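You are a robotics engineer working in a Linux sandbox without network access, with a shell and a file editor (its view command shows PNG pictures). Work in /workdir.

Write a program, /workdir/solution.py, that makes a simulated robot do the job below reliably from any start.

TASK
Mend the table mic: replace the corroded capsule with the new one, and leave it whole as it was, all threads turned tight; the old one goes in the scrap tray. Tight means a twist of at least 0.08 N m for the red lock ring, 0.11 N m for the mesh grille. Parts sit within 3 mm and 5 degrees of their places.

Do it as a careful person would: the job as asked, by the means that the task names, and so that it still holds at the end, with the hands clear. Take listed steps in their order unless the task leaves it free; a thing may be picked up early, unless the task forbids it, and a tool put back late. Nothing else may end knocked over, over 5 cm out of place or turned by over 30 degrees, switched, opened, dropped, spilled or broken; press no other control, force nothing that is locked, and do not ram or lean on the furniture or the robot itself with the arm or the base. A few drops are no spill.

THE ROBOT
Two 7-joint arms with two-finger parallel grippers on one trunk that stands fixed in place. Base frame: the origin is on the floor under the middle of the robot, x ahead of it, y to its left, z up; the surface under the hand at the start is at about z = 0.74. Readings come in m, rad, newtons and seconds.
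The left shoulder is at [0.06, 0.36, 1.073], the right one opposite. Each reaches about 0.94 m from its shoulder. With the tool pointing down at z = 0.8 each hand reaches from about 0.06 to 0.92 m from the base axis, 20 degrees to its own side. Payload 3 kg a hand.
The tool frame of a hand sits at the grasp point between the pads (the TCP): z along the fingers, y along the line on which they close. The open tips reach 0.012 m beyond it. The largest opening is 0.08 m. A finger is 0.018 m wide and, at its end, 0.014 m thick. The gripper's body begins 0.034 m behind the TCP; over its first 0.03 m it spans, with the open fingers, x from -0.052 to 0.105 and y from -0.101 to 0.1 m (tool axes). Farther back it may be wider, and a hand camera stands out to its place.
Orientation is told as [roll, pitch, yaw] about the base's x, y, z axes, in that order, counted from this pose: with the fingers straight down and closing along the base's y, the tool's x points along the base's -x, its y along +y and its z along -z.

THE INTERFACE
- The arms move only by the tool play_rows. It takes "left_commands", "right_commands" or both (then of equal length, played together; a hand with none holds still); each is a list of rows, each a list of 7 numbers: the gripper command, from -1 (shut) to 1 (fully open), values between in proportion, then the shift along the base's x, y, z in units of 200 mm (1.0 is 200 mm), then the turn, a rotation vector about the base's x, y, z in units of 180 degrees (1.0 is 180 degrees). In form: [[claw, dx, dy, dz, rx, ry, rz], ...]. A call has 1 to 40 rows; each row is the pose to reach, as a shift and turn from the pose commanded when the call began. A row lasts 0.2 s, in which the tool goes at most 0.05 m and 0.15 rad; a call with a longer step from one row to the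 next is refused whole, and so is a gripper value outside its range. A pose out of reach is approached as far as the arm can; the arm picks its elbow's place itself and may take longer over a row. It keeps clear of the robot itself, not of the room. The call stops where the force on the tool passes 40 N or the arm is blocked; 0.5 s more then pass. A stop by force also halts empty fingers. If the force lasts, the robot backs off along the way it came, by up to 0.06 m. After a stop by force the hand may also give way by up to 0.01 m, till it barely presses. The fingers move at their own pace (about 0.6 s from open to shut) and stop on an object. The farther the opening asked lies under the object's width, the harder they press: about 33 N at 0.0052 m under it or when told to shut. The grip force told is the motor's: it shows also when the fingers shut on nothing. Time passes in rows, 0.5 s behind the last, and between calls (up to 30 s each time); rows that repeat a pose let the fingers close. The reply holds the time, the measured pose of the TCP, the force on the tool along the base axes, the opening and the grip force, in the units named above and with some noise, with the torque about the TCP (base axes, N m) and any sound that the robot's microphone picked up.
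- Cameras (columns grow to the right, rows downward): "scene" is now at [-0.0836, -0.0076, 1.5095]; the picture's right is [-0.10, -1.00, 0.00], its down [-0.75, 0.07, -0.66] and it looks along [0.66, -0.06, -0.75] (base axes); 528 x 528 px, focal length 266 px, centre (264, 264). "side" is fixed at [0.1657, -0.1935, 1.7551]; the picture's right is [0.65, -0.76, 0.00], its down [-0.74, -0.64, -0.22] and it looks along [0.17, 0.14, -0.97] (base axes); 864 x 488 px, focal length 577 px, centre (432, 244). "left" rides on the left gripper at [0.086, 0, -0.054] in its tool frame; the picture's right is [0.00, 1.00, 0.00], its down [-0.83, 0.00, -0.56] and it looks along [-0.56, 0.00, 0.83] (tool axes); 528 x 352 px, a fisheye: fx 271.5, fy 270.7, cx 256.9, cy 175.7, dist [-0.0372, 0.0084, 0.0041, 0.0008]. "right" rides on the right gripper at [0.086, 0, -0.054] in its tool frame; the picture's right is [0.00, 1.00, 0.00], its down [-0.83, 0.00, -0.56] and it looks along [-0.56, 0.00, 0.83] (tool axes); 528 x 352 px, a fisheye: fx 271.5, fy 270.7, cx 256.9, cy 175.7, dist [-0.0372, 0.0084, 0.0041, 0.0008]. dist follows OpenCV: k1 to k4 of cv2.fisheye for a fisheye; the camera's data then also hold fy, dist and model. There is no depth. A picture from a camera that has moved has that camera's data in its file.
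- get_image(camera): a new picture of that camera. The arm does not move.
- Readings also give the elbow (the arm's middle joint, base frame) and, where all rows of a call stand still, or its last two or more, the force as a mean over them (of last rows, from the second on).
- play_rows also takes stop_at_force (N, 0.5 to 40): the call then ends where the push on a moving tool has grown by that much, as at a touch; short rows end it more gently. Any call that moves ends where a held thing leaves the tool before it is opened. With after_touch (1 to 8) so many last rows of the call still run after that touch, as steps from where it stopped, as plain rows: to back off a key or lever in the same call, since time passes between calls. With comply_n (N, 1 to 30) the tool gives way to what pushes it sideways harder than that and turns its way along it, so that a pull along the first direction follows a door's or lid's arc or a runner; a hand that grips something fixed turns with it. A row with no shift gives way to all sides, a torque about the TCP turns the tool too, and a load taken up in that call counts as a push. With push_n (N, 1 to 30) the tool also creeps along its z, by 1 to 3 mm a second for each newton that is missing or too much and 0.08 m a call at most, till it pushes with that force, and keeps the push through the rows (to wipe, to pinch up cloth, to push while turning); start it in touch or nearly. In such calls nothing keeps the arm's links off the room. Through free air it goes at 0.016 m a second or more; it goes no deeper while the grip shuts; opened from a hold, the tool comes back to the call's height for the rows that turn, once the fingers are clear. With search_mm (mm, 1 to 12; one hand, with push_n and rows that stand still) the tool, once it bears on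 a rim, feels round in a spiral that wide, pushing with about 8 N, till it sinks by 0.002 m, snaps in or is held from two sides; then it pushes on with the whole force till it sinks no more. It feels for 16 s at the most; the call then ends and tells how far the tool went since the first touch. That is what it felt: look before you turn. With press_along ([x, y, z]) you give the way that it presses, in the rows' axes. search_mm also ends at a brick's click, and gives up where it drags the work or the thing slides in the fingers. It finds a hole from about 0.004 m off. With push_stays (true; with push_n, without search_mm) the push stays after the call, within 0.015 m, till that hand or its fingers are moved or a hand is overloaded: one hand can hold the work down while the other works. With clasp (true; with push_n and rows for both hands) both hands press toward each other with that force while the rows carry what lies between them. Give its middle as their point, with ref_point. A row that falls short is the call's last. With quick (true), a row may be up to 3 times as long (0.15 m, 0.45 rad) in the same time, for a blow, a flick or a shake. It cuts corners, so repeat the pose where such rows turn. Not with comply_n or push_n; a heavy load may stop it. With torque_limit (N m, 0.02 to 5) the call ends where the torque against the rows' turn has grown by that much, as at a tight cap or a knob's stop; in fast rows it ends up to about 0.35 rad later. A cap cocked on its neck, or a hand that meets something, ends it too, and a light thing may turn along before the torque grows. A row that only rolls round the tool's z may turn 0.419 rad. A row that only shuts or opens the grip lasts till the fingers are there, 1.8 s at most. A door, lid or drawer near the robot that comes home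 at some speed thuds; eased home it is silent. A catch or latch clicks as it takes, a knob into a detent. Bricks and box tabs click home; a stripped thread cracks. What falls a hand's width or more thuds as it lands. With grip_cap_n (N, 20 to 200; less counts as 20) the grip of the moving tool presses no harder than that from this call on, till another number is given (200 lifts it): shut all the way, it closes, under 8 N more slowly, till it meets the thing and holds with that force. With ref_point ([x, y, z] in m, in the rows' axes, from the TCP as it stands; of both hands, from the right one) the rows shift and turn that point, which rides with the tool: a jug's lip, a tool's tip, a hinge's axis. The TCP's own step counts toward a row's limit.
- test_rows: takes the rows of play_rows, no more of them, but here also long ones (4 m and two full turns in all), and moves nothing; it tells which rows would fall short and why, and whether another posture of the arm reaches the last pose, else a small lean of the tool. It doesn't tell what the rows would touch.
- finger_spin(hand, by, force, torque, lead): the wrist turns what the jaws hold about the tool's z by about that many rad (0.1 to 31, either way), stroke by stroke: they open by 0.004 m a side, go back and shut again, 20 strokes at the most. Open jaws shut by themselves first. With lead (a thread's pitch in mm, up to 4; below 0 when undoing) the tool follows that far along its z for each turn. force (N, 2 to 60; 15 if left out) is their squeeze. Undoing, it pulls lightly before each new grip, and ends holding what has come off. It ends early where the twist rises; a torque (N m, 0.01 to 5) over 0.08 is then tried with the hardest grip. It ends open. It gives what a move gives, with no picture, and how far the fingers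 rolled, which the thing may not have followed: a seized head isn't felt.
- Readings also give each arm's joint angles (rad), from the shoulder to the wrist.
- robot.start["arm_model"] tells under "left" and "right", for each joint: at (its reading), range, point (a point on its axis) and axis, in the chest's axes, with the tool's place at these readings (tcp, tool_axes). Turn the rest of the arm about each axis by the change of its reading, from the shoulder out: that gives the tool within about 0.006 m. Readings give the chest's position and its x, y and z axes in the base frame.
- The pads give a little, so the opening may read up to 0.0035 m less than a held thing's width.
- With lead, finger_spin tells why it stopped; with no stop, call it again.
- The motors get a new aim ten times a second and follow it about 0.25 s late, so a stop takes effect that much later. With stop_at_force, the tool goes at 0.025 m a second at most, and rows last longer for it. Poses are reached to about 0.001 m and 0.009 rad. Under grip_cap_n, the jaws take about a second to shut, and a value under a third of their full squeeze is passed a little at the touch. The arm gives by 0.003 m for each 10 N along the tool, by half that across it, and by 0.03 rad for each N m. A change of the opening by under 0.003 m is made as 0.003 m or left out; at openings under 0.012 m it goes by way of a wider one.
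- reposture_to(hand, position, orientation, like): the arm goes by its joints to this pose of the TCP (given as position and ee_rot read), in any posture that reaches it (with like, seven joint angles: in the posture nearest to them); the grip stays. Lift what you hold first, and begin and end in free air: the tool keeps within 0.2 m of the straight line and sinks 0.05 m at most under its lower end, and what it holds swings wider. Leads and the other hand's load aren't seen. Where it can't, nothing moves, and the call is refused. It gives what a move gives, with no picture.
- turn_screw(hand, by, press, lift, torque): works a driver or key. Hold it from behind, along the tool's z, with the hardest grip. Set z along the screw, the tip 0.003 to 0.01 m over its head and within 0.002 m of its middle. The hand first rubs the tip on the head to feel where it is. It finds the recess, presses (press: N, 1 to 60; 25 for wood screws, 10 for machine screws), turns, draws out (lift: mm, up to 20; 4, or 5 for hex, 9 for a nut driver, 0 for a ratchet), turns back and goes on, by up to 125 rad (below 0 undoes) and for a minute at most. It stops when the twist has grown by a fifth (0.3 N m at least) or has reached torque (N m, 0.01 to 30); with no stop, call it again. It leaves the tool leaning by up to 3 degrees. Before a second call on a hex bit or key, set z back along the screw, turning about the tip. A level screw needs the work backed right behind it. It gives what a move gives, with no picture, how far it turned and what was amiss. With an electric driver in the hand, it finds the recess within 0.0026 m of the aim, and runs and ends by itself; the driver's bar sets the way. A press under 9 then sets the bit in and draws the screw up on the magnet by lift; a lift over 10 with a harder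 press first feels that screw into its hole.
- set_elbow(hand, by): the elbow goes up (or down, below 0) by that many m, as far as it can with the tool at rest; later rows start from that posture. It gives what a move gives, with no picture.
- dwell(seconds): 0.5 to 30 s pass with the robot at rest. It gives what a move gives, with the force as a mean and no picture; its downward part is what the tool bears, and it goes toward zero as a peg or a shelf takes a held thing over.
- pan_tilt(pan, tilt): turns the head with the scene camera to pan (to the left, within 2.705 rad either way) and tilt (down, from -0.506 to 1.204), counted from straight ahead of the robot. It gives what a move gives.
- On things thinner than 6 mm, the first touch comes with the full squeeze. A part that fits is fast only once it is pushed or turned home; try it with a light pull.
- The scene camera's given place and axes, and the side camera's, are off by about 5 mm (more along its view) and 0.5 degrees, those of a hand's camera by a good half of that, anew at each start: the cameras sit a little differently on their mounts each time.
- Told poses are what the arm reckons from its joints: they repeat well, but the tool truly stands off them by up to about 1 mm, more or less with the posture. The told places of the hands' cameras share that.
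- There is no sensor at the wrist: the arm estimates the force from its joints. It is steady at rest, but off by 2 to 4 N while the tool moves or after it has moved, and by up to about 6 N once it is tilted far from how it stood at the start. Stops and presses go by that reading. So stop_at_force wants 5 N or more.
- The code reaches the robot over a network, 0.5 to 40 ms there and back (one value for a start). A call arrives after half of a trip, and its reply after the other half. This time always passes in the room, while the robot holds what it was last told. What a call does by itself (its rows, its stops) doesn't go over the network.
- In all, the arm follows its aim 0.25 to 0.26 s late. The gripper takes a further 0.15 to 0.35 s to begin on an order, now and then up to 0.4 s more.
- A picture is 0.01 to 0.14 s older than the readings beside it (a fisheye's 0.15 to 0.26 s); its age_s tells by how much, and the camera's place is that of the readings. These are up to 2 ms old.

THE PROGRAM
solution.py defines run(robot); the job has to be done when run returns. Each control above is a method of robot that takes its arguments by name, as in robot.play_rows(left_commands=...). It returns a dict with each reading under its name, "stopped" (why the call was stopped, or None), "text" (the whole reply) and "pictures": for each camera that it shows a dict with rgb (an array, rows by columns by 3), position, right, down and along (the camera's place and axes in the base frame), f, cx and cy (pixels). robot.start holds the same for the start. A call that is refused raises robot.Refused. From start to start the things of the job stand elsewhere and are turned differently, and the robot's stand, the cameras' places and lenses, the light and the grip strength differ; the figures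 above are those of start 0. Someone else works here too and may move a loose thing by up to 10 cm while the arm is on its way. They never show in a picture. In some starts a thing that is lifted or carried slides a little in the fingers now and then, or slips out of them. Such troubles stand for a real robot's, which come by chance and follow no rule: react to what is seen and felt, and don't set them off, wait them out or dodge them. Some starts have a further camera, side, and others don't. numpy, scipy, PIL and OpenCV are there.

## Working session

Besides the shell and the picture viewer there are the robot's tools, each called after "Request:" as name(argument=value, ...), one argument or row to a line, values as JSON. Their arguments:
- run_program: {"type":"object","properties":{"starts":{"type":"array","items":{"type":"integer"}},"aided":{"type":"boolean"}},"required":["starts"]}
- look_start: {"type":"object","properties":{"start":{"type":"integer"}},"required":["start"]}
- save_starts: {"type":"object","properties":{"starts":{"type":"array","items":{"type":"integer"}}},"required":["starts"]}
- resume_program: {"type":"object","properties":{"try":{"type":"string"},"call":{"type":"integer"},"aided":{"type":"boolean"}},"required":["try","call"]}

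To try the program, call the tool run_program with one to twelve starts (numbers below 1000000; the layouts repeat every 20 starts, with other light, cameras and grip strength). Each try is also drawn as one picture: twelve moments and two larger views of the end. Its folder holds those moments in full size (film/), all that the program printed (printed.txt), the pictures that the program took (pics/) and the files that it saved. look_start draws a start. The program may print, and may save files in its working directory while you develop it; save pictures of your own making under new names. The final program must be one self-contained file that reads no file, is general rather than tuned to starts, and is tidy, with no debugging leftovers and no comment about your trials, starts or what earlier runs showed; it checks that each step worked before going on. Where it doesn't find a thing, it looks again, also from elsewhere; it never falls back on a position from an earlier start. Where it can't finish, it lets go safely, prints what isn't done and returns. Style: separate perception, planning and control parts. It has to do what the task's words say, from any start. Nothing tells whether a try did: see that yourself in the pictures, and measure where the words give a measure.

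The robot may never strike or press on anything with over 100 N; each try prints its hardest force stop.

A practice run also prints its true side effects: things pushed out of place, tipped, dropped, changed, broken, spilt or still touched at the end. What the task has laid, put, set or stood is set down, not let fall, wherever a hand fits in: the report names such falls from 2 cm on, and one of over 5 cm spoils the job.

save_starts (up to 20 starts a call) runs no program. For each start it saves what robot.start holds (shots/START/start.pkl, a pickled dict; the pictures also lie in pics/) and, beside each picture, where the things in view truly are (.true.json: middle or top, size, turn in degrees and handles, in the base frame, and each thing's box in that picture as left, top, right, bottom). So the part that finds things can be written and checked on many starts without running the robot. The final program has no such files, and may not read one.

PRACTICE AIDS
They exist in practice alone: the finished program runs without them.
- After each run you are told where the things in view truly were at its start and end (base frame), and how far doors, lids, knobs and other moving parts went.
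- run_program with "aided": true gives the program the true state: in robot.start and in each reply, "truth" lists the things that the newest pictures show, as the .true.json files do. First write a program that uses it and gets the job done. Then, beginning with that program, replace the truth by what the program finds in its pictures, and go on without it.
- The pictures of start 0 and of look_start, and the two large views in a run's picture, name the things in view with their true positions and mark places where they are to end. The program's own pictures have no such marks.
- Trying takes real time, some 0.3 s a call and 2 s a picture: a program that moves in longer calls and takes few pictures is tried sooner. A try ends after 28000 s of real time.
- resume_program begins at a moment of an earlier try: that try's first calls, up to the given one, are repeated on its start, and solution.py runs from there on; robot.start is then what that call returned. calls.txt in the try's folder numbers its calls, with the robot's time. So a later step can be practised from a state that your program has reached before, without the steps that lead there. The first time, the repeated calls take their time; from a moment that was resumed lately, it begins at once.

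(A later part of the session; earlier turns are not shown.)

```bash
cd /workdir; cat src/e_job.py | sed -n 1,340p
```

```text
# ======================================================================================
# The job
# ======================================================================================

class Job:
    """Does the next step that the state of the bench calls for, until none is left."""

    TABLE_HEIGHT = 0.74
    MOST_SETBACKS, MOST_ALIKE = 30, 7
    TIGHT, HARD_STOP = 0.14, 0.3  # N m: a little more than the threads need; the very end of a thread
    NUDGE = 5 * DEG  # the mic may turn along by this much when a thread comes tight

    def __init__(self, robot):
        self.robot, self.sounds = robot, []
        self.left, self.right = self.arms = [Arm(robot, side, self.sounds) for side in ("left", "right")]
        self.bench = self.planner = self.mic_at_first = None
        self.calibrated, self.tight, self.scrapped, self.checked = [], set(), False, False
        self.unsure, self.lost_at, self.setbacks = set(), {}, []
        self.turns_in = dict.fromkeys(THREADED, THREAD_TURNS)

    # ---- The order of things

    def run(self):
        upset = False
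        while self.has_patience:
            try:
                if upset:
                    self.clear_hands()
                while (step := self.next_step()):
                    NOTE("=====", step[0].__name__, [getattr(a, "side", a) for a in step[1:]])
                    self.unwind_arms()
                    step[0](*step[1:])
                print("The mic is mended.")
                return
            except (Setback, self.robot.Refused) as setback:
                print(f"Setback: {setback}")
                NOTE("!!!!!", setback)
                self.setbacks.append(str(setback))
                upset = True
                if isinstance(setback, Lost):
                    self.lost_at[setback.body.name] = setback.body.middle
        self.give_up()

    def next_step(self):
        bench = self.bench
        if bench is None:
            return (self.find_bench,)
        for arm in (self.right, self.left):
            if arm not in self.calibrated:
                return self.calibrate, arm
        for name in PARTS:
            if name in self.unsure or (name not in bench.mounted and name not in bench.loose):
                return self.search, name
        if "old capsule" in bench.mounted:
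            return self.take_off, bench.mounted[-1]
        if not (self.scrapped and bench.is_in_tray("old capsule")):
            return (self.scrap,)
        if bench.mounted == ["new capsule"] and not self.has_clicked():
            return (self.press_capsule,)
        if bench.mounted and bench.mounted[-1] in THREADED and bench.mounted[-1] not in self.tight:
            return self.tighten, bench.mounted[-1]
        if len(bench.mounted) < len(ASSEMBLY):
            return self.put_on, ASSEMBLY[len(bench.mounted)]
        return None if self.checked else (self.check,)

    @property
    def has_patience(self):
        alike = max(map(self.setbacks.count, self.setbacks), default=0)
        return len(self.setbacks) < self.MOST_SETBACKS and alike < self.MOST_ALIKE

    def has_clicked(self, name="new capsule"):
        """Whether a part was heard to click home; only the new capsule does."""
        return name == "new capsule" and self.sounds[-1:] == ["snap"]

    def clear_hands(self):
        """Lets go safely, and takes the hands out of the way."""
        for arm in sorted(self.arms, key=lambda arm: arm.held is not None) if self.bench else ():
            if arm.held:
                arm.go(self.planner.from_above(arm.aim, arm.held)[0], step=0.01)
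                self.set_down(arm, self.planner.free_spots(arm.held.name))
            elif not arm.is_home:
                arm.set_opening(max(arm.opening, arm.read("width") + LEEWAY))
                if arm.reaches([backed_off(arm.aim)]):
                    arm.go(backed_off(arm.aim), step=0.015)
            self.send_home(arm)

    def give_up(self):
        for _ in range(3):
            try:
                self.clear_hands()
                break
            except (Setback, self.robot.Refused) as setback:
                print(f"Setback: {setback}")
        mounted, undone = self.bench.mounted if self.bench else ["old capsule"], []
        if not (self.bench and self.bench.is_in_tray("old capsule")):
            undone.append("the old capsule is not in the tray")
        for name in ASSEMBLY:
            if name not in mounted or "old capsule" in mounted:
                undone.append(f"the {name} has not been fitted")
            elif name in THREADED and name not in self.tight:
                undone.append(f"the {name} is not tight")
        print("Not done: " + "; ".join(undone or ["the last check"]) + ".")

    # ---- Moving and looking

    def other(self, arm):
        return self.right if arm is self.left else self.left

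    def approach(self, plan):
        """Takes an arm to the first pose of a plan if it can carry it out and get home again; returns whether so."""
        arm = plan.arm
        for route in self.planner.routes(arm, plan.poses[0]):
            ways_home = self.planner.passages(plan.poses[-1], arm.home, arm.held)
            if any(arm.reaches(route + plan.poses[1:] + way) for way in ways_home):
                arm.go(*route, rest=2)
                if not arm.held:
                    arm.set_opening(plan.opening)
                return True
        return False

    def begin(self, plans, alone=True):
        """Approaches the best plan that is within reach, if need be from home; returns that plan."""
        tried = []
        for plan in itertools.islice(plans, 10):
            if alone:
                self.send_home(self.other(plan.arm))
            if self.approach(plan):
                return plan
            tried.append(plan)
        away = [arm for arm in self.arms if not arm.is_home and any(plan.arm is arm for plan in tried)]
        if not away:
            raise NoWay("no pose for the next step is within reach")
        for arm in away:
            self.send_home(arm)
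            arm.unwind()
        return self.begin(tried, alone)

    def send_home(self, arm):
        if arm.is_home or self.approach(Plan(arm, [arm.home])):
            return
        for high in itertools.islice(filter(lambda pose: arm.reaches([pose]), self.planner.escapes(arm)), 3):
            arm.go(high)
            arm.unwind()
            if arm.is_home or self.approach(Plan(arm, [arm.home])):
                return
        raise NoWay(f"the {arm.side} arm finds no way home")

    def unwind_arms(self):
        for arm in self.arms:
            if self.bench and arm.is_wound_up:
                self.send_home(arm)
                arm.unwind()

    def view(self, arm):
        return View(arm.picture(), [arm.hand, self.other(arm).hand], arm.camera_error)

    def look(self, arm):
        """Takes a picture and notes where the mic and the loose things in it are now."""
        bench, view = self.bench, self.view(arm)
        if arm.held and PARTS[arm.held.name].squash and not is_in_hand(view, arm.pose.axes[:, 1], arm.load):
            raise arm.loss()
        view.hands += [arm.load] if arm.held else []
        for name, body in bench.loose.items():
            if view.shows(body.middle[None], bench.bodies(but=name)).all() and view.pixel_size(body.middle) < 1.5 * MM:
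                found = find_thing(view, bench, name)
                if found and apart(found.middle, body.middle) > 12 * MM:
                    self.note(found)
        return view

    def note(self, body):
        """Takes note of a loose thing that has been seen from afar only."""
        self.bench.loose[body.name] = body
        self.unsure |= {body.name} & set(PARTS)

    def look_down(self, place, distance, yaw):
        """The view of a place on the table, or None if no hand can take it."""
        arms = [self.left] if place[1] > -0.22 else [self.right]
        try:
            plans = self.planner.looks(arms, np.r_[place[:2], self.bench.board.centre[2]], distance, yaw, 20 * DEG)
            return self.look(self.begin(plans).arm)
        except NoWay:
            return None

    def inspect(self, name):
        """Looks closely at a part that was seen from afar; returns whether it is there."""
        bench = self.bench
        for yaw in (0, 1.6, -1.6):
            place = bench.loose[name].middle
            view = self.look_down(place, 0.2, yaw)
            earlier = bench.loose.pop(name)
            body = view and find_thing(view, bench, name)
            bench.loose[name] = body or earlier
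            if body and apart(body.middle, place) < 0.06:
                self.unsure.discard(name)
                return True
        self.lost_at[name] = bench.loose.pop(name).middle
        self.unsure.discard(name)
        return False

    def survey(self, arm):
        """Looks over the board for the mic, the tray and what lies about."""
        bench = self.bench
        for shift, yaw in itertools.product((0, 0.12, -0.12), (0, -arm.sign * 1.2)):
            self.begin(self.planner.looks([arm], bench.board.centre + [0, shift, 0], 0.4, yaw, 30 * DEG))
            view = self.view(arm)
            if not shift and not yaw:
                bench.board = find_board(view, bench.board.centre[2]) or bench.board
            bench.tray = find_tray(view, bench) or bench.tray
            mic = find_mic(view, bench)
            if mic is not None:
                bench.mic = mic
                for name in ["new capsule", "nest"]:
                    if name not in (*bench.mounted, *bench.loose) and (body := find_thing(view, bench, name)):
                        self.note(body)
                if bench.tray:
                    return
        raise Setback("the mic or the tray is not to be seen")

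    def find_mic(self, arm):
        """Places the mic from where the hand stands; returns the view, or None if it has moved away."""
        view = self.look(arm)
        mic = find_mic(view, self.bench)
        if mic is None:
            self.survey(arm)
            return None
        moved, self.bench.mic = apart(mic, self.bench.mic), mic
        return view if moved < 10 * MM else None

    def stand_over_mic(self, arm, yaw):
        """Places the mic from straight above; returns the view."""
        for _ in range(3):
            self.begin([Plan(arm, [Pose(self.bench.hover_place() + UP * 35 * MM, yaw)])])
            view = self.find_mic(arm)
            if view:
                return view
        raise Setback("the mic is not to be seen from above")

    def side_views(self):
        """Views of the top of the mic from several sides."""
        for yaw in (0, -2.2, -1.1):
            self.begin(self.planner.looks([self.left], self.bench.hover_place() - UP * 0.035, 0.17, yaw, -20 * DEG))
            view = self.find_mic(self.left)
            if view:
                yield view

    def height_on_mic(self, name):
        """How far over its seat a part sits on the mic, or None."""
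        rises = (height_on_mic(view, self.bench, name) for view in self.side_views())
        return next((rise for rise in rises if rise is not None), None)

    def look_on_mic(self, name):
        """A part that has fallen onto the mic, if two views agree on it, or None."""
        seen = []
        for body in filter(None, (find_on_mic(view, self.bench, name) for view in self.side_views())):
            for other in seen:
                if np.linalg.norm(body.middle - other.middle) < 7 * MM:
                    return Body(name, (body.base + other.base) / 2, body.axis + other.axis)
            seen.append(body)
        return None

    # ---- Steps that find things

    def find_bench(self):
        height = self.TABLE_HEIGHT + Bench.BOARD_THICKNESS
        board = find_board(View(self.robot.start["pictures"]["scene"]), height)
        if board is None:
            for arm in self.arms:
                arm.go(arm.home.at_height(max(arm.home.position[2], arm.aim.position[2])), arm.home)
        for pan, tilt in itertools.product((0, -0.5, 0.5), (0.9, 1.15)):
            if board is None:
                self.robot.pan_tilt(pan=pan, tilt=tilt)
                board = find_board(View(self.robot.get_image(camera="scene")["pictures"]["scene"]), height)
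        if board is None:
            raise Setback("the board is not to be seen")
        self.bench = Bench(board)
        self.planner = Planner(self.bench, self.arms)

    def calibrate(self, arm):
        """Learns from views of the mic how this arm's camera and readings are off."""
        bench, views, mics = self.bench, [], []
        self.survey(arm)
        first, last = arm.yaw_range(bench.mic, (55 + 6 * len(self.setbacks)) * DEG)[::-arm.sign]
        for share, pitch in ((0.25, 25), (0, 0), (0.5, 0), (1, 0), (1, -25)):
            yaw = first + share * (last - first)
            if pitch:
                self.begin(self.planner.looks([arm], bench.mic + UP * 0.1, 0.205, yaw, pitch * DEG))
            else:
                self.begin([Plan(arm, [Pose(bench.hover_place() + UP * 40 * MM, yaw)])])
            view = self.view(arm)
            mic = find_mic(view, bench)
            if mic is not None:
                views.append(view)
                mics.append(mic)
                bench.mic = mic
        result = calibrate(views, mics, bench) if len(views) >= 4 else None
        if result is None:
            raise Setback(f"the {arm.side} camera's views of the mic do not agree")
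        arm.camera_error, bench.mic = result
        if self.calibrated:
            error = bench.mic - self.mic_at_first
            arm.correct_position(error if np.linalg.norm(error) < 4 * MM else UP * error[2])
            bench.mic = bench.mic - arm.position_error
        self.mic_at_first, bench.board.centre[2] = bench.mic, bench.mic[2]
        self.calibrated.append(arm)

    def search(self, name):
        """Looks for a part where it was last seen, on the mic, and then on and round the board."""
        bench = self.bench
        if name in bench.loose and self.inspect(name):
            return
        last = self.lost_at.get(name, bench.mic)
        if bench.takes(name) and (body := self.look_on_mic(name)):
            if sticks(name, (body.middle - bench.seated(name).middle)[2]) or angle_between(body.axis, UP) > 6 * DEG:
                self.lift_off(body)
            else:
                bench.mounted.append(name)
            return
        places = sorted(bench.board.grid(0.2, -0.02), key=lambda place: apart(place, last))
        for yaw, place in [(0, last), (1.6, last), (-1.6, last), *itertools.product((0, 1.6, -1.6), places)]:
            view = self.look_down(place, 0.3, yaw)
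            if view and (body := find_thing(view, bench, name, enough=0.7)):
                self.note(body)
                if self.inspect(name):
                    return
        raise Setback(f"the {name} is not to be found")

    def check(self):
        """Looks once more at the tray and the mic, and takes the hands away."""
        self.begin(self.planner.looks([self.left], self.bench.tray.centre, 0.25, 0, 10 * DEG))
        self.bench.tray = find_tray(self.look(self.left), self.bench) or self.bench.tray
        rise = self.height_on_mic("grille")
        if rise is None or rise > 1.5 * MM:
            self.tight.discard("grille")
            raise Setback("the grille does not look home")
        self.clear_hands()
        self.checked = True

    # ---- Steps that carry things

    def pick(self, name, grasps):
```

```bash
cd /workdir; cat src/e_job.py | sed -n 340,660p
```

```text
    def pick(self, name, grasps):
        """Picks up a loose part by one of grasps(body); returns the arm."""
        bench, seen_from = self.bench, None
        for _ in range(5):
            plan = self.begin(grasps(bench.loose[name]))
            arm = plan.arm
            if seen_from and arm.aim.is_near(seen_from, 15 * MM, 15 * DEG):
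                break
            seen_from, earlier = arm.aim, bench.loose[name]
            body = find_thing(self.look(arm), bench, name)
            if not (body and body.rests_like(earlier)):
                self.note(body or earlier)
                raise Setback(f"the {name} is no longer as it was")
            bench.loose[name] = body
        else:
            raise Setback(f"the {name} does not look the same twice")
        pose = plan.poses[-1]
        try:
            arm.reach_for(name, pose)
            held, width = gripped(bench.loose[name], arm.pose)
            arm.shut_on(name, width)
        except Setback:
            self.planner.missed_grasps.append(pose)
            self.unsure.add(name)
            raise
        arm.hold(held, pose.angles[1:])
        del bench.loose[name]
        self.unsure.discard(name)
        arm.go(arm.aim.shifted(UP * 15 * MM), self.planner.from_above(pose, held)[0], step=0.02)
        return arm

    def pick_to_carry(self, name, arms):
        """Picks up a loose part by any grasp; returns the arm. If it is hemmed in, moves its neighbour away."""
        bench = self.bench
        try:
            return self.pick(name, lambda body: self.planner.grasps_to_carry(arms, body))
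        except NoWay:
            place = bench.loose[name].middle
            neighbours = cheapest((apart(body.middle, place), other) for other, body in bench.loose.items()
                                  if other in PARTS and other != name and apart(body.middle, place) < 0.19)
            if not neighbours:
                raise
        arm = self.pick(neighbours[0], lambda body: self.planner.grasps_to_carry(self.arms, body))
        self.set_down(arm, self.planner.free_spots(neighbours[0], place))
        raise Setback(f"the {neighbours[0]} had to be moved out of the way")

    def set_down(self, arm, spots, suits=lambda body: True):
        bench = self.bench
        self.begin(self.planner.settings_down(arm, spots, suits))
        self.look(arm)
        _, (_, pose, _), opening = self.begin(self.planner.settings_down(arm, spots, suits))
        arm.go(pose.shifted(UP * 26 * MM), step=0.02)
        if PARTS[arm.held.name].squash:
            arm.touch(pose.shifted(-UP * 2 * MM), step=2 * MM)
        elif not arm.touch(pose.shifted(-UP * 25 * MM), step=2 * MM):
            raise Setback(f"the {arm.held.name} did not meet the ground")
        body = arm.load
        bench.loose[body.name] = body.moved(UP * (bench.ground(body.middle) - body.lowest))
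        arm.set_opening(opening)
        arm.go(backed_off(arm.aim), step=0.015, rest=2)
        found = find_thing(self.view(arm), bench, body.name)
        if found and found.rests_like(bench.loose[body.name]):
            bench.loose[body.name] = found
        else:
            self.note(found or bench.loose[body.name])

    def scrap(self):
        """Sets the old capsule down in the tray; one that has fallen in is set down anew if a hand can get at it."""
        bench, name = self.bench, "old capsule"
        if bench.is_in_tray(name) and not next(self.planner.grasps_to_carry([self.left], bench.loose[name]), None):
            self.scrapped = True
            return
        self.scrapped = False
        arm = self.left if self.left.held else self.pick_to_carry(name, self.arms)
        self.set_down(arm, [(0, bench.tray.centre)] if arm is self.left else self.planner.free_spots(name))
        self.scrapped = True

    def fetch(self, name):
        """Picks up a part so that it can be mounted, or else moves it to a better place; returns the arm."""
        arms = self.arms[::-1] if name == "new capsule" else self.arms
        try:
            arm = self.pick(name, lambda body: self.planner.grasps_to_mount(arms, body))
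        except NoWay:
            axis = self.bench.loose[name].axis
            arm = self.pick_to_carry(name, arms)
            self.set_down(arm, self.planner.free_spots(name),
                          lambda body: (body.stands or body.axis @ axis < 0.9) and self.planner.lies_well(arms, body))
            raise Setback(f"the {name} had to be moved for a better grip") from None
        return self.turn_over(arm) if arm.load.is_upside_down else arm

    def turn_over(self, giver):
        """Passes a part that is held upside down to the other hand; returns that arm."""
        taker, name = self.other(giver), giver.held.name
        self.begin(self.planner.offerings(giver))
        pose = self.begin(self.planner.takings(taker, giver), alone=False).poses[-1]
        taker.go(backed_off(pose, 45 * MM), step=0.02)
        taker.reach_for(name, pose)
        held, width = gripped(giver.load, taker.pose)
        taker.shut_on(name, width)
        giver.set_opening(giver.held_width + LEEWAY)
        taker.hold(held)
        giver.go(backed_off(giver.aim, 0.12), step=0.015)
        return taker

    # ---- Steps on the mic

    def stand_over(self, name, yaw):
        """Takes the left hand over the top part of the mic, and makes sure that it is there."""
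        if height_on_mic(self.stand_over_mic(self.left, yaw), self.bench, name) is None:
            self.bench.mounted.pop()
            raise Setback(f"the {name} is not to be seen on the mic")

    def grip_on_mic(self, name, yaw):
        """Shuts the left hand on the top part of the mic."""
        arm = self.left
        self.stand_over(name, yaw)
        pose = grip_pose(self.as_screwed(name), yaw)
        arm.set_opening(PARTS[name].width + LEEWAY)
        arm.go(backed_off(pose, 35 * MM), step=0.015)
        arm.reach_for(name, pose)
        arm.settle(pose)
        arm.shut_on(name)

    def as_screwed(self, name, more=0.0):
        """Where a part sits on the mic now, or after some more turns."""
        turns = np.clip(self.turns_in.get(name, THREAD_TURNS) + more, 0, THREAD_TURNS)
        return self.bench.seated(name, (THREAD_TURNS - turns) * THREAD_PITCH)

    def stroke_ends(self):
        return self.left.yaw_range(self.bench.mic, 20 * DEG)

    def screw(self, name, angle, rate=0.3, **options):
        """Turns the gripped part in by an angle, or out, within one stroke; returns whether it was stopped."""
        arm, (first, last) = self.left, self.stroke_ends()[::-1 if angle > 0 else 1]
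        if abs(last - arm.aim.yaw) < self.NUDGE:
            arm.roll_back(grip_pose(self.as_screwed(name), first), PARTS[name].width + LEEWAY)
            arm.shut_on(name)
        start = arm.aim.yaw
        angle = np.sign(angle) * min(abs(angle), abs(last - start))
        pose = grip_pose(self.as_screwed(name, angle / TURN), start - angle).shifted(-UP * 0.7 * MM * (angle > 0))
        try:
            return arm.twist(pose, rate, **options)
        finally:
            self.turns_in[name] += (start - arm.aim.yaw) / TURN

    def nudge(self, name, angle):
        """Turns the gripped part slowly and without pushing it aside, so that the mic stays put."""
        self.bench.mic = np.r_[self.left.pose.position[:2], self.bench.mic[2]]
        self.screw(name, angle, self.NUDGE)

    def comes_free(self, arm, held, watcher):
        """Lifts the gripped part a little, and goes back if the mic comes along; returns whether it stayed."""
        gripping = arm.aim
        arm.go(gripping.shifted(UP * 12 * MM), step=2 * MM, rest=2)
        if mic_is_lifted(self.view(watcher), self.bench, 12 * MM, held.in_base(arm.pose)):
            arm.go(gripping, step=2 * MM)
            return False
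        return True

    def put_aside(self, held):
        """Takes a part that has come free away from the mic."""
        arm = self.left
        if held.name in THREADED:
            self.turns_in[held.name] = 0.0
        if held.name.endswith("capsule"):
            self.sounds.clear()
        arm.hold(held)
        arm.go(self.planner.from_above(arm.aim, held)[0], step=0.01)
        if held.name == "old capsule":
            self.scrap()
        else:
            self.set_down(arm, self.planner.free_spots(held.name))

    def take_off(self, name):
        """Takes the top part off the mic; a thread that has only just caught is run in a little first, or it binds."""
        screwed = name in THREADED
        run_in = 80 * DEG if screwed and self.turns_in[name] < 0.2 else 0.0
        self.grip_on_mic(name, self.stroke_ends()[0] + run_in if screwed else 0.0)
        if run_in:
            self.screw(name, run_in)
        for _ in range(2 if screwed else 0):
            self.nudge(name, -3 * self.NUDGE)
        for _ in range(4 if screwed else 1):
            while screwed and self.turns_in[name] > -0.12:
                if self.screw(name, -(self.turns_in[name] + 0.18) * TURN):
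                    raise Setback(f"the {name} does not turn")
            held = self.as_screwed(name).in_tool(self.left.pose)
            if self.comes_free(self.left, held, self.left):
                self.tight.discard(self.bench.mounted.pop())
                return self.put_aside(held)
            if screwed:
                self.turns_in[name] = 0.5
        raise Setback(f"the {name} does not come off")

    def lift_off(self, body):
        """Takes a part off the mic that is cocked on it or has stuck short of its seat."""
        arm = self.left
        pose = self.begin(self.planner.liftings(arm, body)).poses[-1]
        arm.reach_for(body.name, pose)
        held, width = gripped(body, arm.pose)
        arm.shut_on(body.name, width)
        if not self.comes_free(arm, held, arm):
            raise Setback(f"the {body.name} does not come off")
        self.put_aside(held)

    def put_on(self, name):
        bench, part = self.bench, PARTS[name]
        arm = self.fetch(name)
        for _ in range(3):
            plan = self.begin(self.planner.mountings(arm, arm.held, arm.held_width))
            if self.find_mic(arm):
                break
        watcher, yaw = self.other(arm), plan.poses[0].yaw
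        self.begin(self.planner.watchings(watcher, plan), alone=False)
        for _ in range(3):
            self.align(arm, watcher, yaw)
            if self.lower(arm, watcher, yaw):
                break
        else:
            raise Setback(f"the {name} does not go onto the mic")
        mic = find_mic(self.view(watcher), bench, [arm.load])
        if not self.has_clicked(name) and (mic is None or apart(mic, bench.mic) > 6 * MM):
            raise Setback(f"the mic is not under the {name}")
        arm.set_opening(part.width + LEEWAY)
        bench.mounted.append(name)
        arm.go(backed_off(arm.aim), step=0.01)
        bench.mic = bench.mic if mic is None else mic
        rise = height_on_mic(self.view(watcher), bench, name)
        self.send_home(watcher)
        if rise is None and not self.has_clicked(name):
            bench.mounted.pop()
            raise Setback(f"the {name} is not to be seen on its seat")

    def align(self, arm, watcher, yaw):
        """Brings the held part squarely over the mic, by the pictures of both hands."""
        bench = self.bench
        for _ in range(4):
            arm.settle(carrying(arm.held, bench.hover_place(), yaw))
            result = measure_mating(self.view(arm), self.view(watcher), bench, arm.pose, arm.load)
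            if result is None:
                raise Setback(f"the {arm.held.name} is not to be seen in the hand")
            bench.mic, part = result
            NOTE(CHECK(bench.mic, part))
            arm.held = part.in_tool(arm.pose)
            if arm.pose.is_near(carrying(arm.held, bench.hover_place(), yaw), 2 * MM, 2 * DEG):
                return

    def lower(self, arm, watcher, yaw):
        """Feels the held part down onto the mic; returns whether it has got to its seat or has caught on."""
        name = arm.held.name
        part, home = PARTS[name], carrying(arm.held, self.bench.seated(name).base, yaw)
        entry = home.shifted(UP * (part.entry - part.seat + 2 * MM))
        arm.settle(carrying(arm.held, self.bench.hover_place(), yaw))
        if arm.touch(entry):
            return self.has_clicked(name) or not self.comes_free(arm, arm.held, watcher)
        for aside in np.array([(0, 0, 0), (1, 0, 0), (-1, 0, 0), (0, 1, 0), (0, -1, 0)]) * MM:
            arm.settle(entry.shifted(aside))
            met = arm.touch(home.shifted(aside - UP * 4 * MM), step=1.5 * MM)
            rise = arm.pose.position[2] - home.position[2]
            NOTE("lowered", met, rise * 1000)
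            if self.has_clicked(name) or (not sticks(name, rise) and (met or rise > -3 * MM or part.squash)):
                return True
            if not self.comes_free(arm, arm.held, watcher):
                return True
        return False

    def press_capsule(self):
        """Pushes the new capsule home with the shut fingertips."""
        arm = self.left
        self.stand_over("new capsule", 0.0)
        capsule = self.bench.seated("new capsule")
        top = Pose(capsule.point(capsule.shape.height + Hand.TIP), 0.0)
        arm.set_opening(0)
        arm.go(top.shifted(UP * 12 * MM), step=0.01)
        for force in (25, 31):
            if not self.has_clicked() and arm.touch(top.shifted(-UP * 12 * MM), step=2 * MM):
                arm.feel(arm.aim.shifted(-UP * 15 * MM), force, 1 * MM)
        arm.go(top.shifted(UP * 30 * MM), step=5 * MM)
        if not self.has_clicked():
            raise Setback("the new capsule does not click home")

    def tighten(self, name):
        """Screws a part down: briskly while its thread is sure to be free, then bit by bit till it is tight."""
        arm, opening = self.left, PARTS[name].width + LEEWAY
        self.grip_on_mic(name, self.stroke_ends()[1])
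        while (free := THREAD_TURNS - 0.12 - self.turns_in[name]) > 0.02:
            if self.screw(name, free * TURN, torque_limit=0.35):
                twist = arm.release_twist(opening)
                arm.shut_on(name)
                if twist > self.TIGHT:
                    break
        readings, twists = [arm.torque()], [0.0]
        while self.turns_in[name] < THREAD_TURNS + 1.2:
            self.nudge(name, self.NUDGE)
            due = abs(self.turns_in[name] - THREAD_TURNS) < 0.03
            if not due and twists[-1] < self.TIGHT and arm.torque() < np.median(readings[-5:]) + 0.1:
                readings.append(arm.torque())
                twists.append(0.0)
                continue
            twists.append(arm.release_twist(opening))
            NOTE("twist", self.turns_in[name], twists[-1])
            if twists[-1] > self.HARD_STOP or sum(twist > self.TIGHT for twist in twists[-8:]) >= 5:
                break
            readings.append(arm.torque())
            arm.shut_on(name)
        arm.set_opening(opening)
        arm.go(backed_off(arm.aim), step=0.015)
        turns, self.turns_in[name] = self.turns_in[name], min(self.turns_in[name], THREAD_TURNS)
        if not THREAD_TURNS - 0.3 < turns < THREAD_TURNS + 1.2:
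            self.take_off(name)
            raise Setback(f"the {name} did not run home on its thread")
        print(f"The {name} is tight at {twists[-1]:.2f} N m.")
        self.turns_in[name] = THREAD_TURNS
        self.tight.add(name)


def run(robot):
    Job(robot).run()
```

```bash
cd /workdir; cat dev/t8.py; cat dev/pl.py; cat src/z_dev.py; ls runs/042_start2009 | head -60; ls runs | tail -5
```

```text
"""simulate freeing a fallen part among the others"""
from pl import *
runs=[os.path.basename(r) for r in sorted(glob.glob('/workdir/runs/03[13]_*'))]
def state(run):
    for i in range(4,12):
        P,B,arms=planner(run,i)
        if B.mounted==['old capsule']: return P,B,arms
def carry(P,B,plan,name,spots,suits=lambda b:True):
    arm=plan.arm; pose=plan.poses[-1]; old=B.loose.pop(name); arm.held,arm.held_width=gripped(old,pose); arm.held_lean=pose.angles[1:]; arm.aim=pose
    s=next(P.settings_down(arm,spots(),suits),None)
    B.loose[name]=arm.held.in_base(s.poses[1]) if s else old
    arm.held=None; arm.aim=arm.home
    return bool(s)
def one(seed):
    rng=np.random.default_rng(seed); run=runs[seed%len(runs)]
    P,B,arms=state(run)
    for a in arms: a.aim=a.home; a.held=None
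    name=['old capsule','new capsule','ring','foam'][seed//len(runs)%4]
    B.mounted={'old capsule':[],'new capsule':[],'ring':ASSEMBLY[:1],'foam':ASSEMBLY[:2]}[name]
    for n in B.mounted+[name]: B.loose.pop(n,None)
    while True:
        p=B.mic+np.r_[rng.uniform(-0.08,0.2),rng.uniform(-0.15,0.3),0]
        axes=resting_axes(name); ax=axes[rng.integers(2,len(axes))] if rng.random()<0.8 else axes[rng.integers(2)]
        b=Body(name,p,ax); b=b.moved(UP*(B.ground(b.middle)-b.lowest))
        if apart(b.middle,B.mic)>0.045 and B.tray.margin(b.middle)<-0.02 and all(o.distance(b.cloud()).min()>0.001 for o in B.loose.values()): break
    B.loose[name]=b; log=[]
    for _ in range(5):
        if next(P.grasps_to_carry(arms,b),None): return name,log,True
        place=b.middle
        if hasattr(P,'blockers'): nb=list(itertools.islice(P.blockers(b),1))
        else: nb=cheapest((apart(body.middle, place), other) for other, body in B.loose.items() if other in PARTS and other != name and apart(body.middle, place) < 0.19)
        if not nb: log.append('none'); break
        plan=next(P.grasps_to_carry(arms,B.loose[nb[0]]),None)
        if not plan: log.append(nb[0]+' stuck'); break
        if not carry(P,B,plan,nb[0],lambda: P.free_spots(nb[0],place)): log.append(nb[0]+' nospot'); break
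        log.append(nb[0])
    return name,log+[(run,(b.middle-B.mic).round(3),b.axis.round(1))],False
if __name__=='__main__':
    from multiprocessing import Pool
    from collections import Counter
    with Pool(2) as p: R=p.map(one,range(384),4)
    print(Counter((r[0],len(r[1])) for r in R if r[2]))
    for r in R:
        if not r[2]: print(r[:2])
"""offline job from a state file"""
import sys; sys.path.insert(0,'/workdir/dev')
from dl import *
def rich(o):
    if isinstance(o, tuple) and o and isinstance(o[0], str) and o[0] == 'obj':
        c = globals()[o[1]]; x = c.__new__(c); x.__dict__.update({k: rich(v) for k, v in o[2].items()}); return x
    if isinstance(o, tuple) and o and isinstance(o[0], str) and o[0] == 'body': return Body(*o[1:])
    if isinstance(o, dict): return {k: rich(v) for k, v in o.items()}
    return o
def planner(run,i=-1):
    f=sorted(glob.glob(f'/workdir/runs/{run}/state*.pkl'))[i]; st=pickle.load(open(f,'rb')); B=rich(st['job']['bench']); arms=[]
    for d in st['arms']:
        a=Arm.__new__(Arm); a.__dict__.update(rich(d)); arms.append(a)
    return Planner(B,arms),B,arms


# ---- dev wrapper
import pickle, time, builtins, traceback
np.set_printoptions(suppress=True, precision=3, linewidth=250)
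def log(*a):
    with open('log.txt', 'a') as f: f.write(' '.join(f'{v:.3f}' if isinstance(v, float) else str(v) for v in a) + '\n')
NOTE = log
SPY = [None]
def DRAW(scene): pass
def CHECK(mic, part):
    spy = SPY[0]
    t, m = spy.thing({'old capsule': 'corroded', 'new capsule': 'new'}.get(part.name, part.name)), spy.thing('table mic')
    true = ((np.array(t['centre']) - [*m['centre'][:2], 0.749]) * 1000, t['tilt']) if t and m else ''
    return f"   CHECK part-mic est {(part.middle - mic) * 1000} tilt {np.degrees(angle_between(part.axis, UP)):.1f} true {true}"
class Spy:
    def __init__(s, r):
        s._r = r; s.start = r.start; s.Refused = r.Refused; s.n = 0; s.k = 0; s.last = r.start; s.truth = r.start.get('truth'); s.t0 = time.process_time(); s.seen = {}
    def __getattr__(s, name):
        f = getattr(s._r, name)
        def call(**kw):
            cpu = time.process_time() - s.t0; cpu = f'cpu {cpu:.1f}' if cpu > 1 else ''
            r = f(**kw); s.n += 1
            if r.get('truth'): s.truth = r['truth']
            opts = {k: v for k, v in kw.items() if not k.endswith('_commands')}
            if 'left_position' in r:
                s.last = r
                h = 'left' if 'left_commands' in kw else 'right' if 'right_commands' in kw else kw.get('hand', 'left')
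                extra = [l[:150] for l in r['text'].split('\n') if not l.startswith(('t:', 'left_', 'right_', 'chest', 'head ')) and 'allow a turn' not in l and 'so far' not in l]
                log(f"#{s.n}", str(r['t']), h[0], len(kw.get(h + '_commands', [])), r[h + '_position'], np.round(np.degrees(r[h + '_ee_rot'][::-1]), 1).tolist(), 'F', r.get(h + '_mean force', r[h + '_contact_force']), 'Tz', str(r[h + '_wrist_torque'][2]), 'w', str(r[h + '_width']), 'g', str(r[h + '_gripper_force']), opts or '', extra or '', cpu)
            elif name == 'get_image':
                s.k += 1; cam = kw['camera']; job = SPY[1]
                state = None
                if job.bench:
                    b = job.bench
                    state = dict(board=(b.board.centre.copy(), b.board.heading, b.board.half), tray=b.tray and (b.tray.centre, b.tray.heading, b.tray.half), mic=b.mic, mounted=list(b.mounted),
                                 loose={k: (v.base, v.axis) for k, v in b.loose.items()},
                                 arms={a.side: dict(cam=a.camera_error, pos=a.position_error, yaw=a.aim.yaw, held=a.held and (a.held.name, a.held.base, a.held.axis)) for a in job.arms})
                pickle.dump(dict(pic=r['pictures'][cam], truth=r.get('truth'), state=state, reply={k: v for k, v in s.last.items() if k != 'pictures'}), open(f'x{s.k:03d}_{cam}.pkl', 'wb'))
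                log(f'#{s.n} pic x{s.k:03d}', cam, cpu)
                for t in r.get('truth') or []:
                    if 'tilt' in t and any(k in t['name'] for k in ('capsule', 'grille', 'foam', 'ring', 'table mic', 'tray')):
                        now = (t['centre'], t['tilt'], t['yaw'] if 'mic' in t['name'] else 0)
                        old = s.seen.get(t['name'])
                        if old is None or np.abs(np.subtract(old[0], now[0])).max() > 0.0015 or abs(old[1] - now[1]) > 2 or abs(old[2] - now[2]) > 1:
                            s.seen[t['name']] = now; log('      T', t['name'], t['centre'], 'yaw', str(t['yaw']), 'tilt', t['tilt'])
            elif 'short' in r['text'] or name != 'test_rows' or cpu:
                log(f'#{s.n}', name, r['text'][:170], cpu)
            s.t0 = time.process_time()
            return r
        return call
    def thing(s, name):
        for t in s.truth or []:
            if name in t['name'] and 'centre' in t: return t
RESUME = None
def plain(o):
    if isinstance(o, (Bench, Slab, Pose)): return ('obj', type(o).__name__, {k: plain(v) for k, v in o.__dict__.items()})
    if isinstance(o, Body): return ('body', o.name, o.base, o.axis)
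    if isinstance(o, dict): return {k: plain(v) for k, v in o.items()}
    return o
def rich(o):
    if isinstance(o, tuple) and o and isinstance(o[0], str) and o[0] == 'obj':
        c = globals()[o[1]]; x = c.__new__(c); x.__dict__.update({k: rich(v) for k, v in o[2].items()}); return x
    if isinstance(o, tuple) and o and isinstance(o[0], str) and o[0] == 'body': return Body(*o[1:])
    if isinstance(o, dict): return {k: rich(v) for k, v in o.items()}
    return o
class DevJob(Job):
    MOST_SETBACKS = 8
    def next_step(s):
        if s.bench:
            st = dict(job={k: plain(v) for k, v in s.__dict__.items() if k not in ('robot', 'left', 'right', 'arms', 'planner', 'calibrated')}, cal=[a.side for a in s.calibrated],
                      arms=[{k: plain(v) for k, v in a.__dict__.items() if k not in ('robot', 'reply', 'sounds')} for a in s.arms], n=s.robot.n, k=s.robot.k)
            pickle.dump(st, open(f'state{s.robot.n:04d}.pkl', 'wb'))
        return super().next_step()
def run(robot):
    spy = Spy(robot)
    if RESUME:
        st = pickle.load(open(RESUME, 'rb')); job = DevJob.__new__(DevJob); job.__dict__.update(rich(st['job'])); job.robot = spy; job.arms = []
        for d in st['arms']:
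            a = Arm.__new__(Arm); a.__dict__.update(rich(d)); a.robot = spy; a.sounds = job.sounds
            a.reply = robot.start if 'left_position' in robot.start else spy.dwell(seconds=0.5); job.arms.append(a)
        job.left, job.right = job.arms; job.calibrated = [a for a in job.arms if a.side in st['cal']]; job.planner = Planner(job.bench, job.arms); spy.n, spy.k = st['n'], st['k']
    else:
        job = DevJob(spy)
    SPY[:] = [spy, job]
    if "PATCH" in globals(): PATCH(job)
    try:
        job.run()
    except Exception:
        log(traceback.format_exc()); raise
calls.txt
film
film.png
log.txt
pics
printed.txt
solution.py
state0000.pkl
state0020.pkl
state0040.pkl
state0043.pkl
state0078.pkl
state0102.pkl
state0136.pkl
state0164.pkl
state0184.pkl
state0199.pkl
state0202.pkl
x001_right.pkl
x002_right.pkl
x003_right.pkl
x004_right.pkl
x005_right.pkl
x006_right.pkl
x007_left.pkl
x008_left.pkl
x009_left.pkl
x010_left.pkl
x011_left.pkl
x012_left.pkl
x013_left.pkl
x014_left.pkl
x015_left.pkl
x016_left.pkl
x017_left.pkl
x018_left.pkl
x019_left.pkl
x020_left.pkl
x021_left.pkl
x022_left.pkl
x023_left.pkl
x024_left.pkl
x025_left.pkl
x026_left.pkl
x027_left.pkl
x028_left.pkl
x029_left.pkl
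x030_right.pkl
x031_left.pkl
x032_left.pkl
x033_left.pkl
x034_left.pkl
x035_left.pkl
042_start2012
042_start2013
042_start2014
042_start2015
042_start2016
```

```bash
cd /workdir; cat src/d_control.py
```

```text
# ======================================================================================
# Control
# ======================================================================================

class Arm:
    """One arm: turns poses into rows and keeps track of what it was told, holds and reads."""

    MAX_ROWS = 40
    HOME_JOINTS = [-0.4, -0.5, 0.0, 2.5, 0.0, 1.15, -0.4]

    def __init__(self, robot, side, sounds):
        self.robot, self.side, self.sounds = robot, side, sounds
        self.sign = 1 if side == "left" else -1
        self.reply = robot.start
        model = robot.start["arm_model"][side]
        chest = np.array(robot.start["chest axes"]).T
        self.shoulder = robot.start["chest position"] + chest @ model["point"][0]
        self.roll_range = np.sort(self.sign * np.array(model["range"][6]))
        self.home = Pose(self.shoulder + [0.36, self.sign * 0.15, 0.02], 0.0)
        self.camera_error, self.position_error = np.zeros(6), np.zeros(3)
        self.tint = colour_cast(robot.start["pictures"][side]["rgb"])
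        self.opening = Hand.WIDEST
        self.held, self.held_width, self.held_lean = None, 0.0, np.zeros(2)
        position = np.array(self.read("position"))
        self.aim = Pose(position, heading_of(position - self.shoulder) + self.sign * self.read("joint angles")[6])
        self.aim = self.pose

    def read(self, name):
        return self.reply[f"{self.side}_{name}"]

    @property
    def pose(self):
        axes = Rotation.from_euler("xyz", self.read("ee_rot")).as_matrix() @ FINGERS_DOWN
        return Pose.of(self.read("position") - self.position_error, axes, self.aim.yaw)

    @property
    def hand(self):
        return Hand(self.pose, self.read("width"))

    @property
    def load(self):
        return self.held.in_base(self.pose)

    @property
    def is_home(self):
        return self.aim.is_near(self.home, 0.02, 0.1)

    @property
    def is_wound_up(self):
        """Whether the shoulder joints have drifted far against each other, which costs reach."""
        return abs(self.read("joint angles")[2]) > 1.0

    def unwind(self):
        """From high over the table, goes home by its joints and takes up the usual posture again."""
        with contextlib.suppress(self.robot.Refused):
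            self.reply = self.robot.reposture_to(hand=self.side, position=self.home.position.tolist(),
                                                 orientation=[0.0, 0.0, 0.0], like=self.HOME_JOINTS)
            self.aim = self.home
            self.aim = self.pose

    def correct_position(self, error):
        """Takes off all further readings how far the arm misjudges its place."""
        self.position_error = self.position_error + error
        self.aim = self.aim.shifted(-error)

    def yaw_range(self, position, margin):
        """The yaws that the wrist allows at a position."""
        return heading_of(position - self.shoulder) + self.roll_range + [margin, -margin]

    def picture(self):
        picture = self.robot.get_image(camera=self.side)["pictures"][self.side]
        return {**picture, "rgb": picture["rgb"] / self.tint, "position": picture["position"] - self.position_error}

    def _rows(self, path):
        rows, last = [], np.zeros(3)
        for pose, opening in path:
            turn = Rotation.from_matrix(pose.axes @ self.aim.axes.T).as_rotvec()
            last = min((turn + k * TURN * unit(turn) for k in (0, -1, 1)), key=lambda t: np.linalg.norm(t - last))
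            row = 2 * opening / Hand.WIDEST - 1, *(pose.position - self.aim.position) / 0.2, *last / np.pi
            rows.append([float(value) for value in row])
        return {f"{self.side}_commands": rows}

    def _steady(self, poses):
        return [(pose, self.opening) for pose in poses]

    def _play(self, path, **options):
        """Plays rows of (pose, opening); returns why they were stopped, or None."""
        while path:
            piece = path[:self.MAX_ROWS]
            self.reply = self.robot.play_rows(**self._rows(piece), **options)
            self.sounds += re.findall(r"snap|pop", " ".join(re.findall(r"heard.*", self.reply["text"])))
            stopped, short = self.reply["stopped"], "out of reach" in self.reply["text"]
            self.aim, self.opening = piece[-1]
            if stopped or short:
                axes = self.pose.axes
                self.aim = min((pose for pose, _ in piece), key=lambda pose: np.linalg.norm(pose.axes - axes))
                self.aim = self.pose
            if self.held and not self.feels(self.held.name):
                raise self.loss()
            if short:
                raise Setback(f"the {self.side} hand fell short of a pose")
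            if stopped and "left the tool" not in stopped:
                return stopped
            path = path[int(re.search(r"row (\d+)", stopped)[1]) if stopped else len(piece):]
            if stopped and path:
                path = self._steady(between([self.aim, path[0][0]], 0.02, 0.1)) + path[1:]
        return None

    def loss(self):
        body, self.held = self.load, None
        return Lost(body, f"the {body.name} slipped out of the fingers")

    def reaches(self, poses):
        path = self._steady(between([self.aim, *poses], 0.25, 0.6))
        try:
            return len(path) <= self.MAX_ROWS and "short" not in self.robot.test_rows(**self._rows(path))["text"]
        except self.robot.Refused:
            return False

    def go(self, *poses, step=0.04, rest=0, learn=0.3):
        """Moves through free air and rests for some rows; learns a share of how far it ends off its aim."""
        path = []
        for start, end in zip([self.aim, *poses], poses):
            if end is poses[-1] or not start.is_near(end, 0.5 * MM, 0.5 * DEG):
                path += path[-1:] + between([start, end], step, 0.14)
        stopped = self._play(self._steady(path + path[-1:] * rest))
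        if stopped:
            raise Setback(f"the {self.side} hand was {stopped}")
        self.aim = self.aim.toward(self.pose, learn)

    def settle(self, goal):
        """Comes to rest at a nearby pose as exactly as the joints allow."""
        for _ in range(3):
            if apart(self.pose.position, goal.position) < 0.45 * MM and self.pose.is_near(goal, 1 * MM, 0.5 * DEG):
                return
            self.go(goal, step=0.008, rest=2, learn=0.7)

    def feel(self, goal, force=7.0, step=5 * MM):
        """Moves until it meets something; returns whether it did."""
        return bool(self._play(self._steady(between([self.aim, goal], step, 0.05)), stop_at_force=force))

    def touch(self, goal, step=5 * MM):
        """Like feel, but makes sure that a stop was no whim of the force reading."""
        for _ in range(4):
            start = self.aim
            if not self.feel(goal, step=step):
                return False
            if start.is_near(self.aim, 1.5 * MM, 1):
                break
            step = min(step, 1.5 * MM)
        return True

    def reach_for(self, name, pose):
        """Feels its way to the pose in which it is to grip a part."""
        if self.touch(pose) and not self.aim.is_near(pose, 2.5 * MM, 1):
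            raise Setback(f"the fingers met something on their way to the {name}")

    def set_opening(self, opening):
        """Opens or shuts the fingers, and lets go of what they held; returns the width reached."""
        self.held = None
        if abs(min(opening, Hand.WIDEST) - self.opening) > 1 * MM:
            self._play([(self.aim, min(opening, Hand.WIDEST))])
        return self.read("width")

    def feels(self, name, least=9 * MM, most=Hand.WIDEST):
        """Whether the fingers bear on a part, with their opening in some range; a soft part cannot be felt."""
        return bool(PARTS[name].squash) or (least < self.read("width") < most and self.read("gripper_force") > 0.35)

    def shut_on(self, name, width=None):
        """Grips a part, gently if it is soft, and makes sure that it is there."""
        part, before = PARTS[name], self.opening
        width = width or part.width
        self.set_opening(width - part.squash if part.squash else 0)
        if part.squash:
            self._play(self._steady([self.aim] * 2))
        if not self.feels(name, width - 3.5 * MM, width + 2 * SHAPES[name].radius - part.width + 3 * MM):
            self.set_opening(before)
            raise Setback(f"the fingers did not close on the {name}")

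    def hold(self, held, lean=(0.0, 0.0)):
        """Takes note of a part in the fingers, given in the tool frame, and of the lean at which it would rest."""
        self.held, self.held_width, self.held_lean = held, self.read("width"), lean

    def roll_back(self, pose, opening):
        """Opens, and rolls to a pose on the same upright axis."""
        start = pose.yawed(self.aim.yaw)
        path = [self.aim, *between([self.aim, start], 5 * MM, 0.05), *between([start, pose], 1, 0.41)]
        if self._play([(p, opening) for p in path]):
            raise Setback(f"the {self.side} hand met something while it rolled back")

    def twist(self, pose, rate, **options):
        """Rolls to a pose on the same upright axis by rate a row; returns whether it was stopped."""
        start = pose.yawed(self.aim.yaw)
        path = between([self.aim, start], 5 * MM, 0.05) + between([start, pose], 1, rate)
        return bool(self._play(self._steady(path), **options))

    def torque(self):
        """The twist on the resting hand about the upright."""
        return self.read("wrist_torque")[2]

    def release_twist(self, opening):
        """Opens the fingers without moving the arm; returns the twist that they bore."""
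        loaded = self.torque()
        self.set_opening(opening)
        return loaded - self.torque()
```

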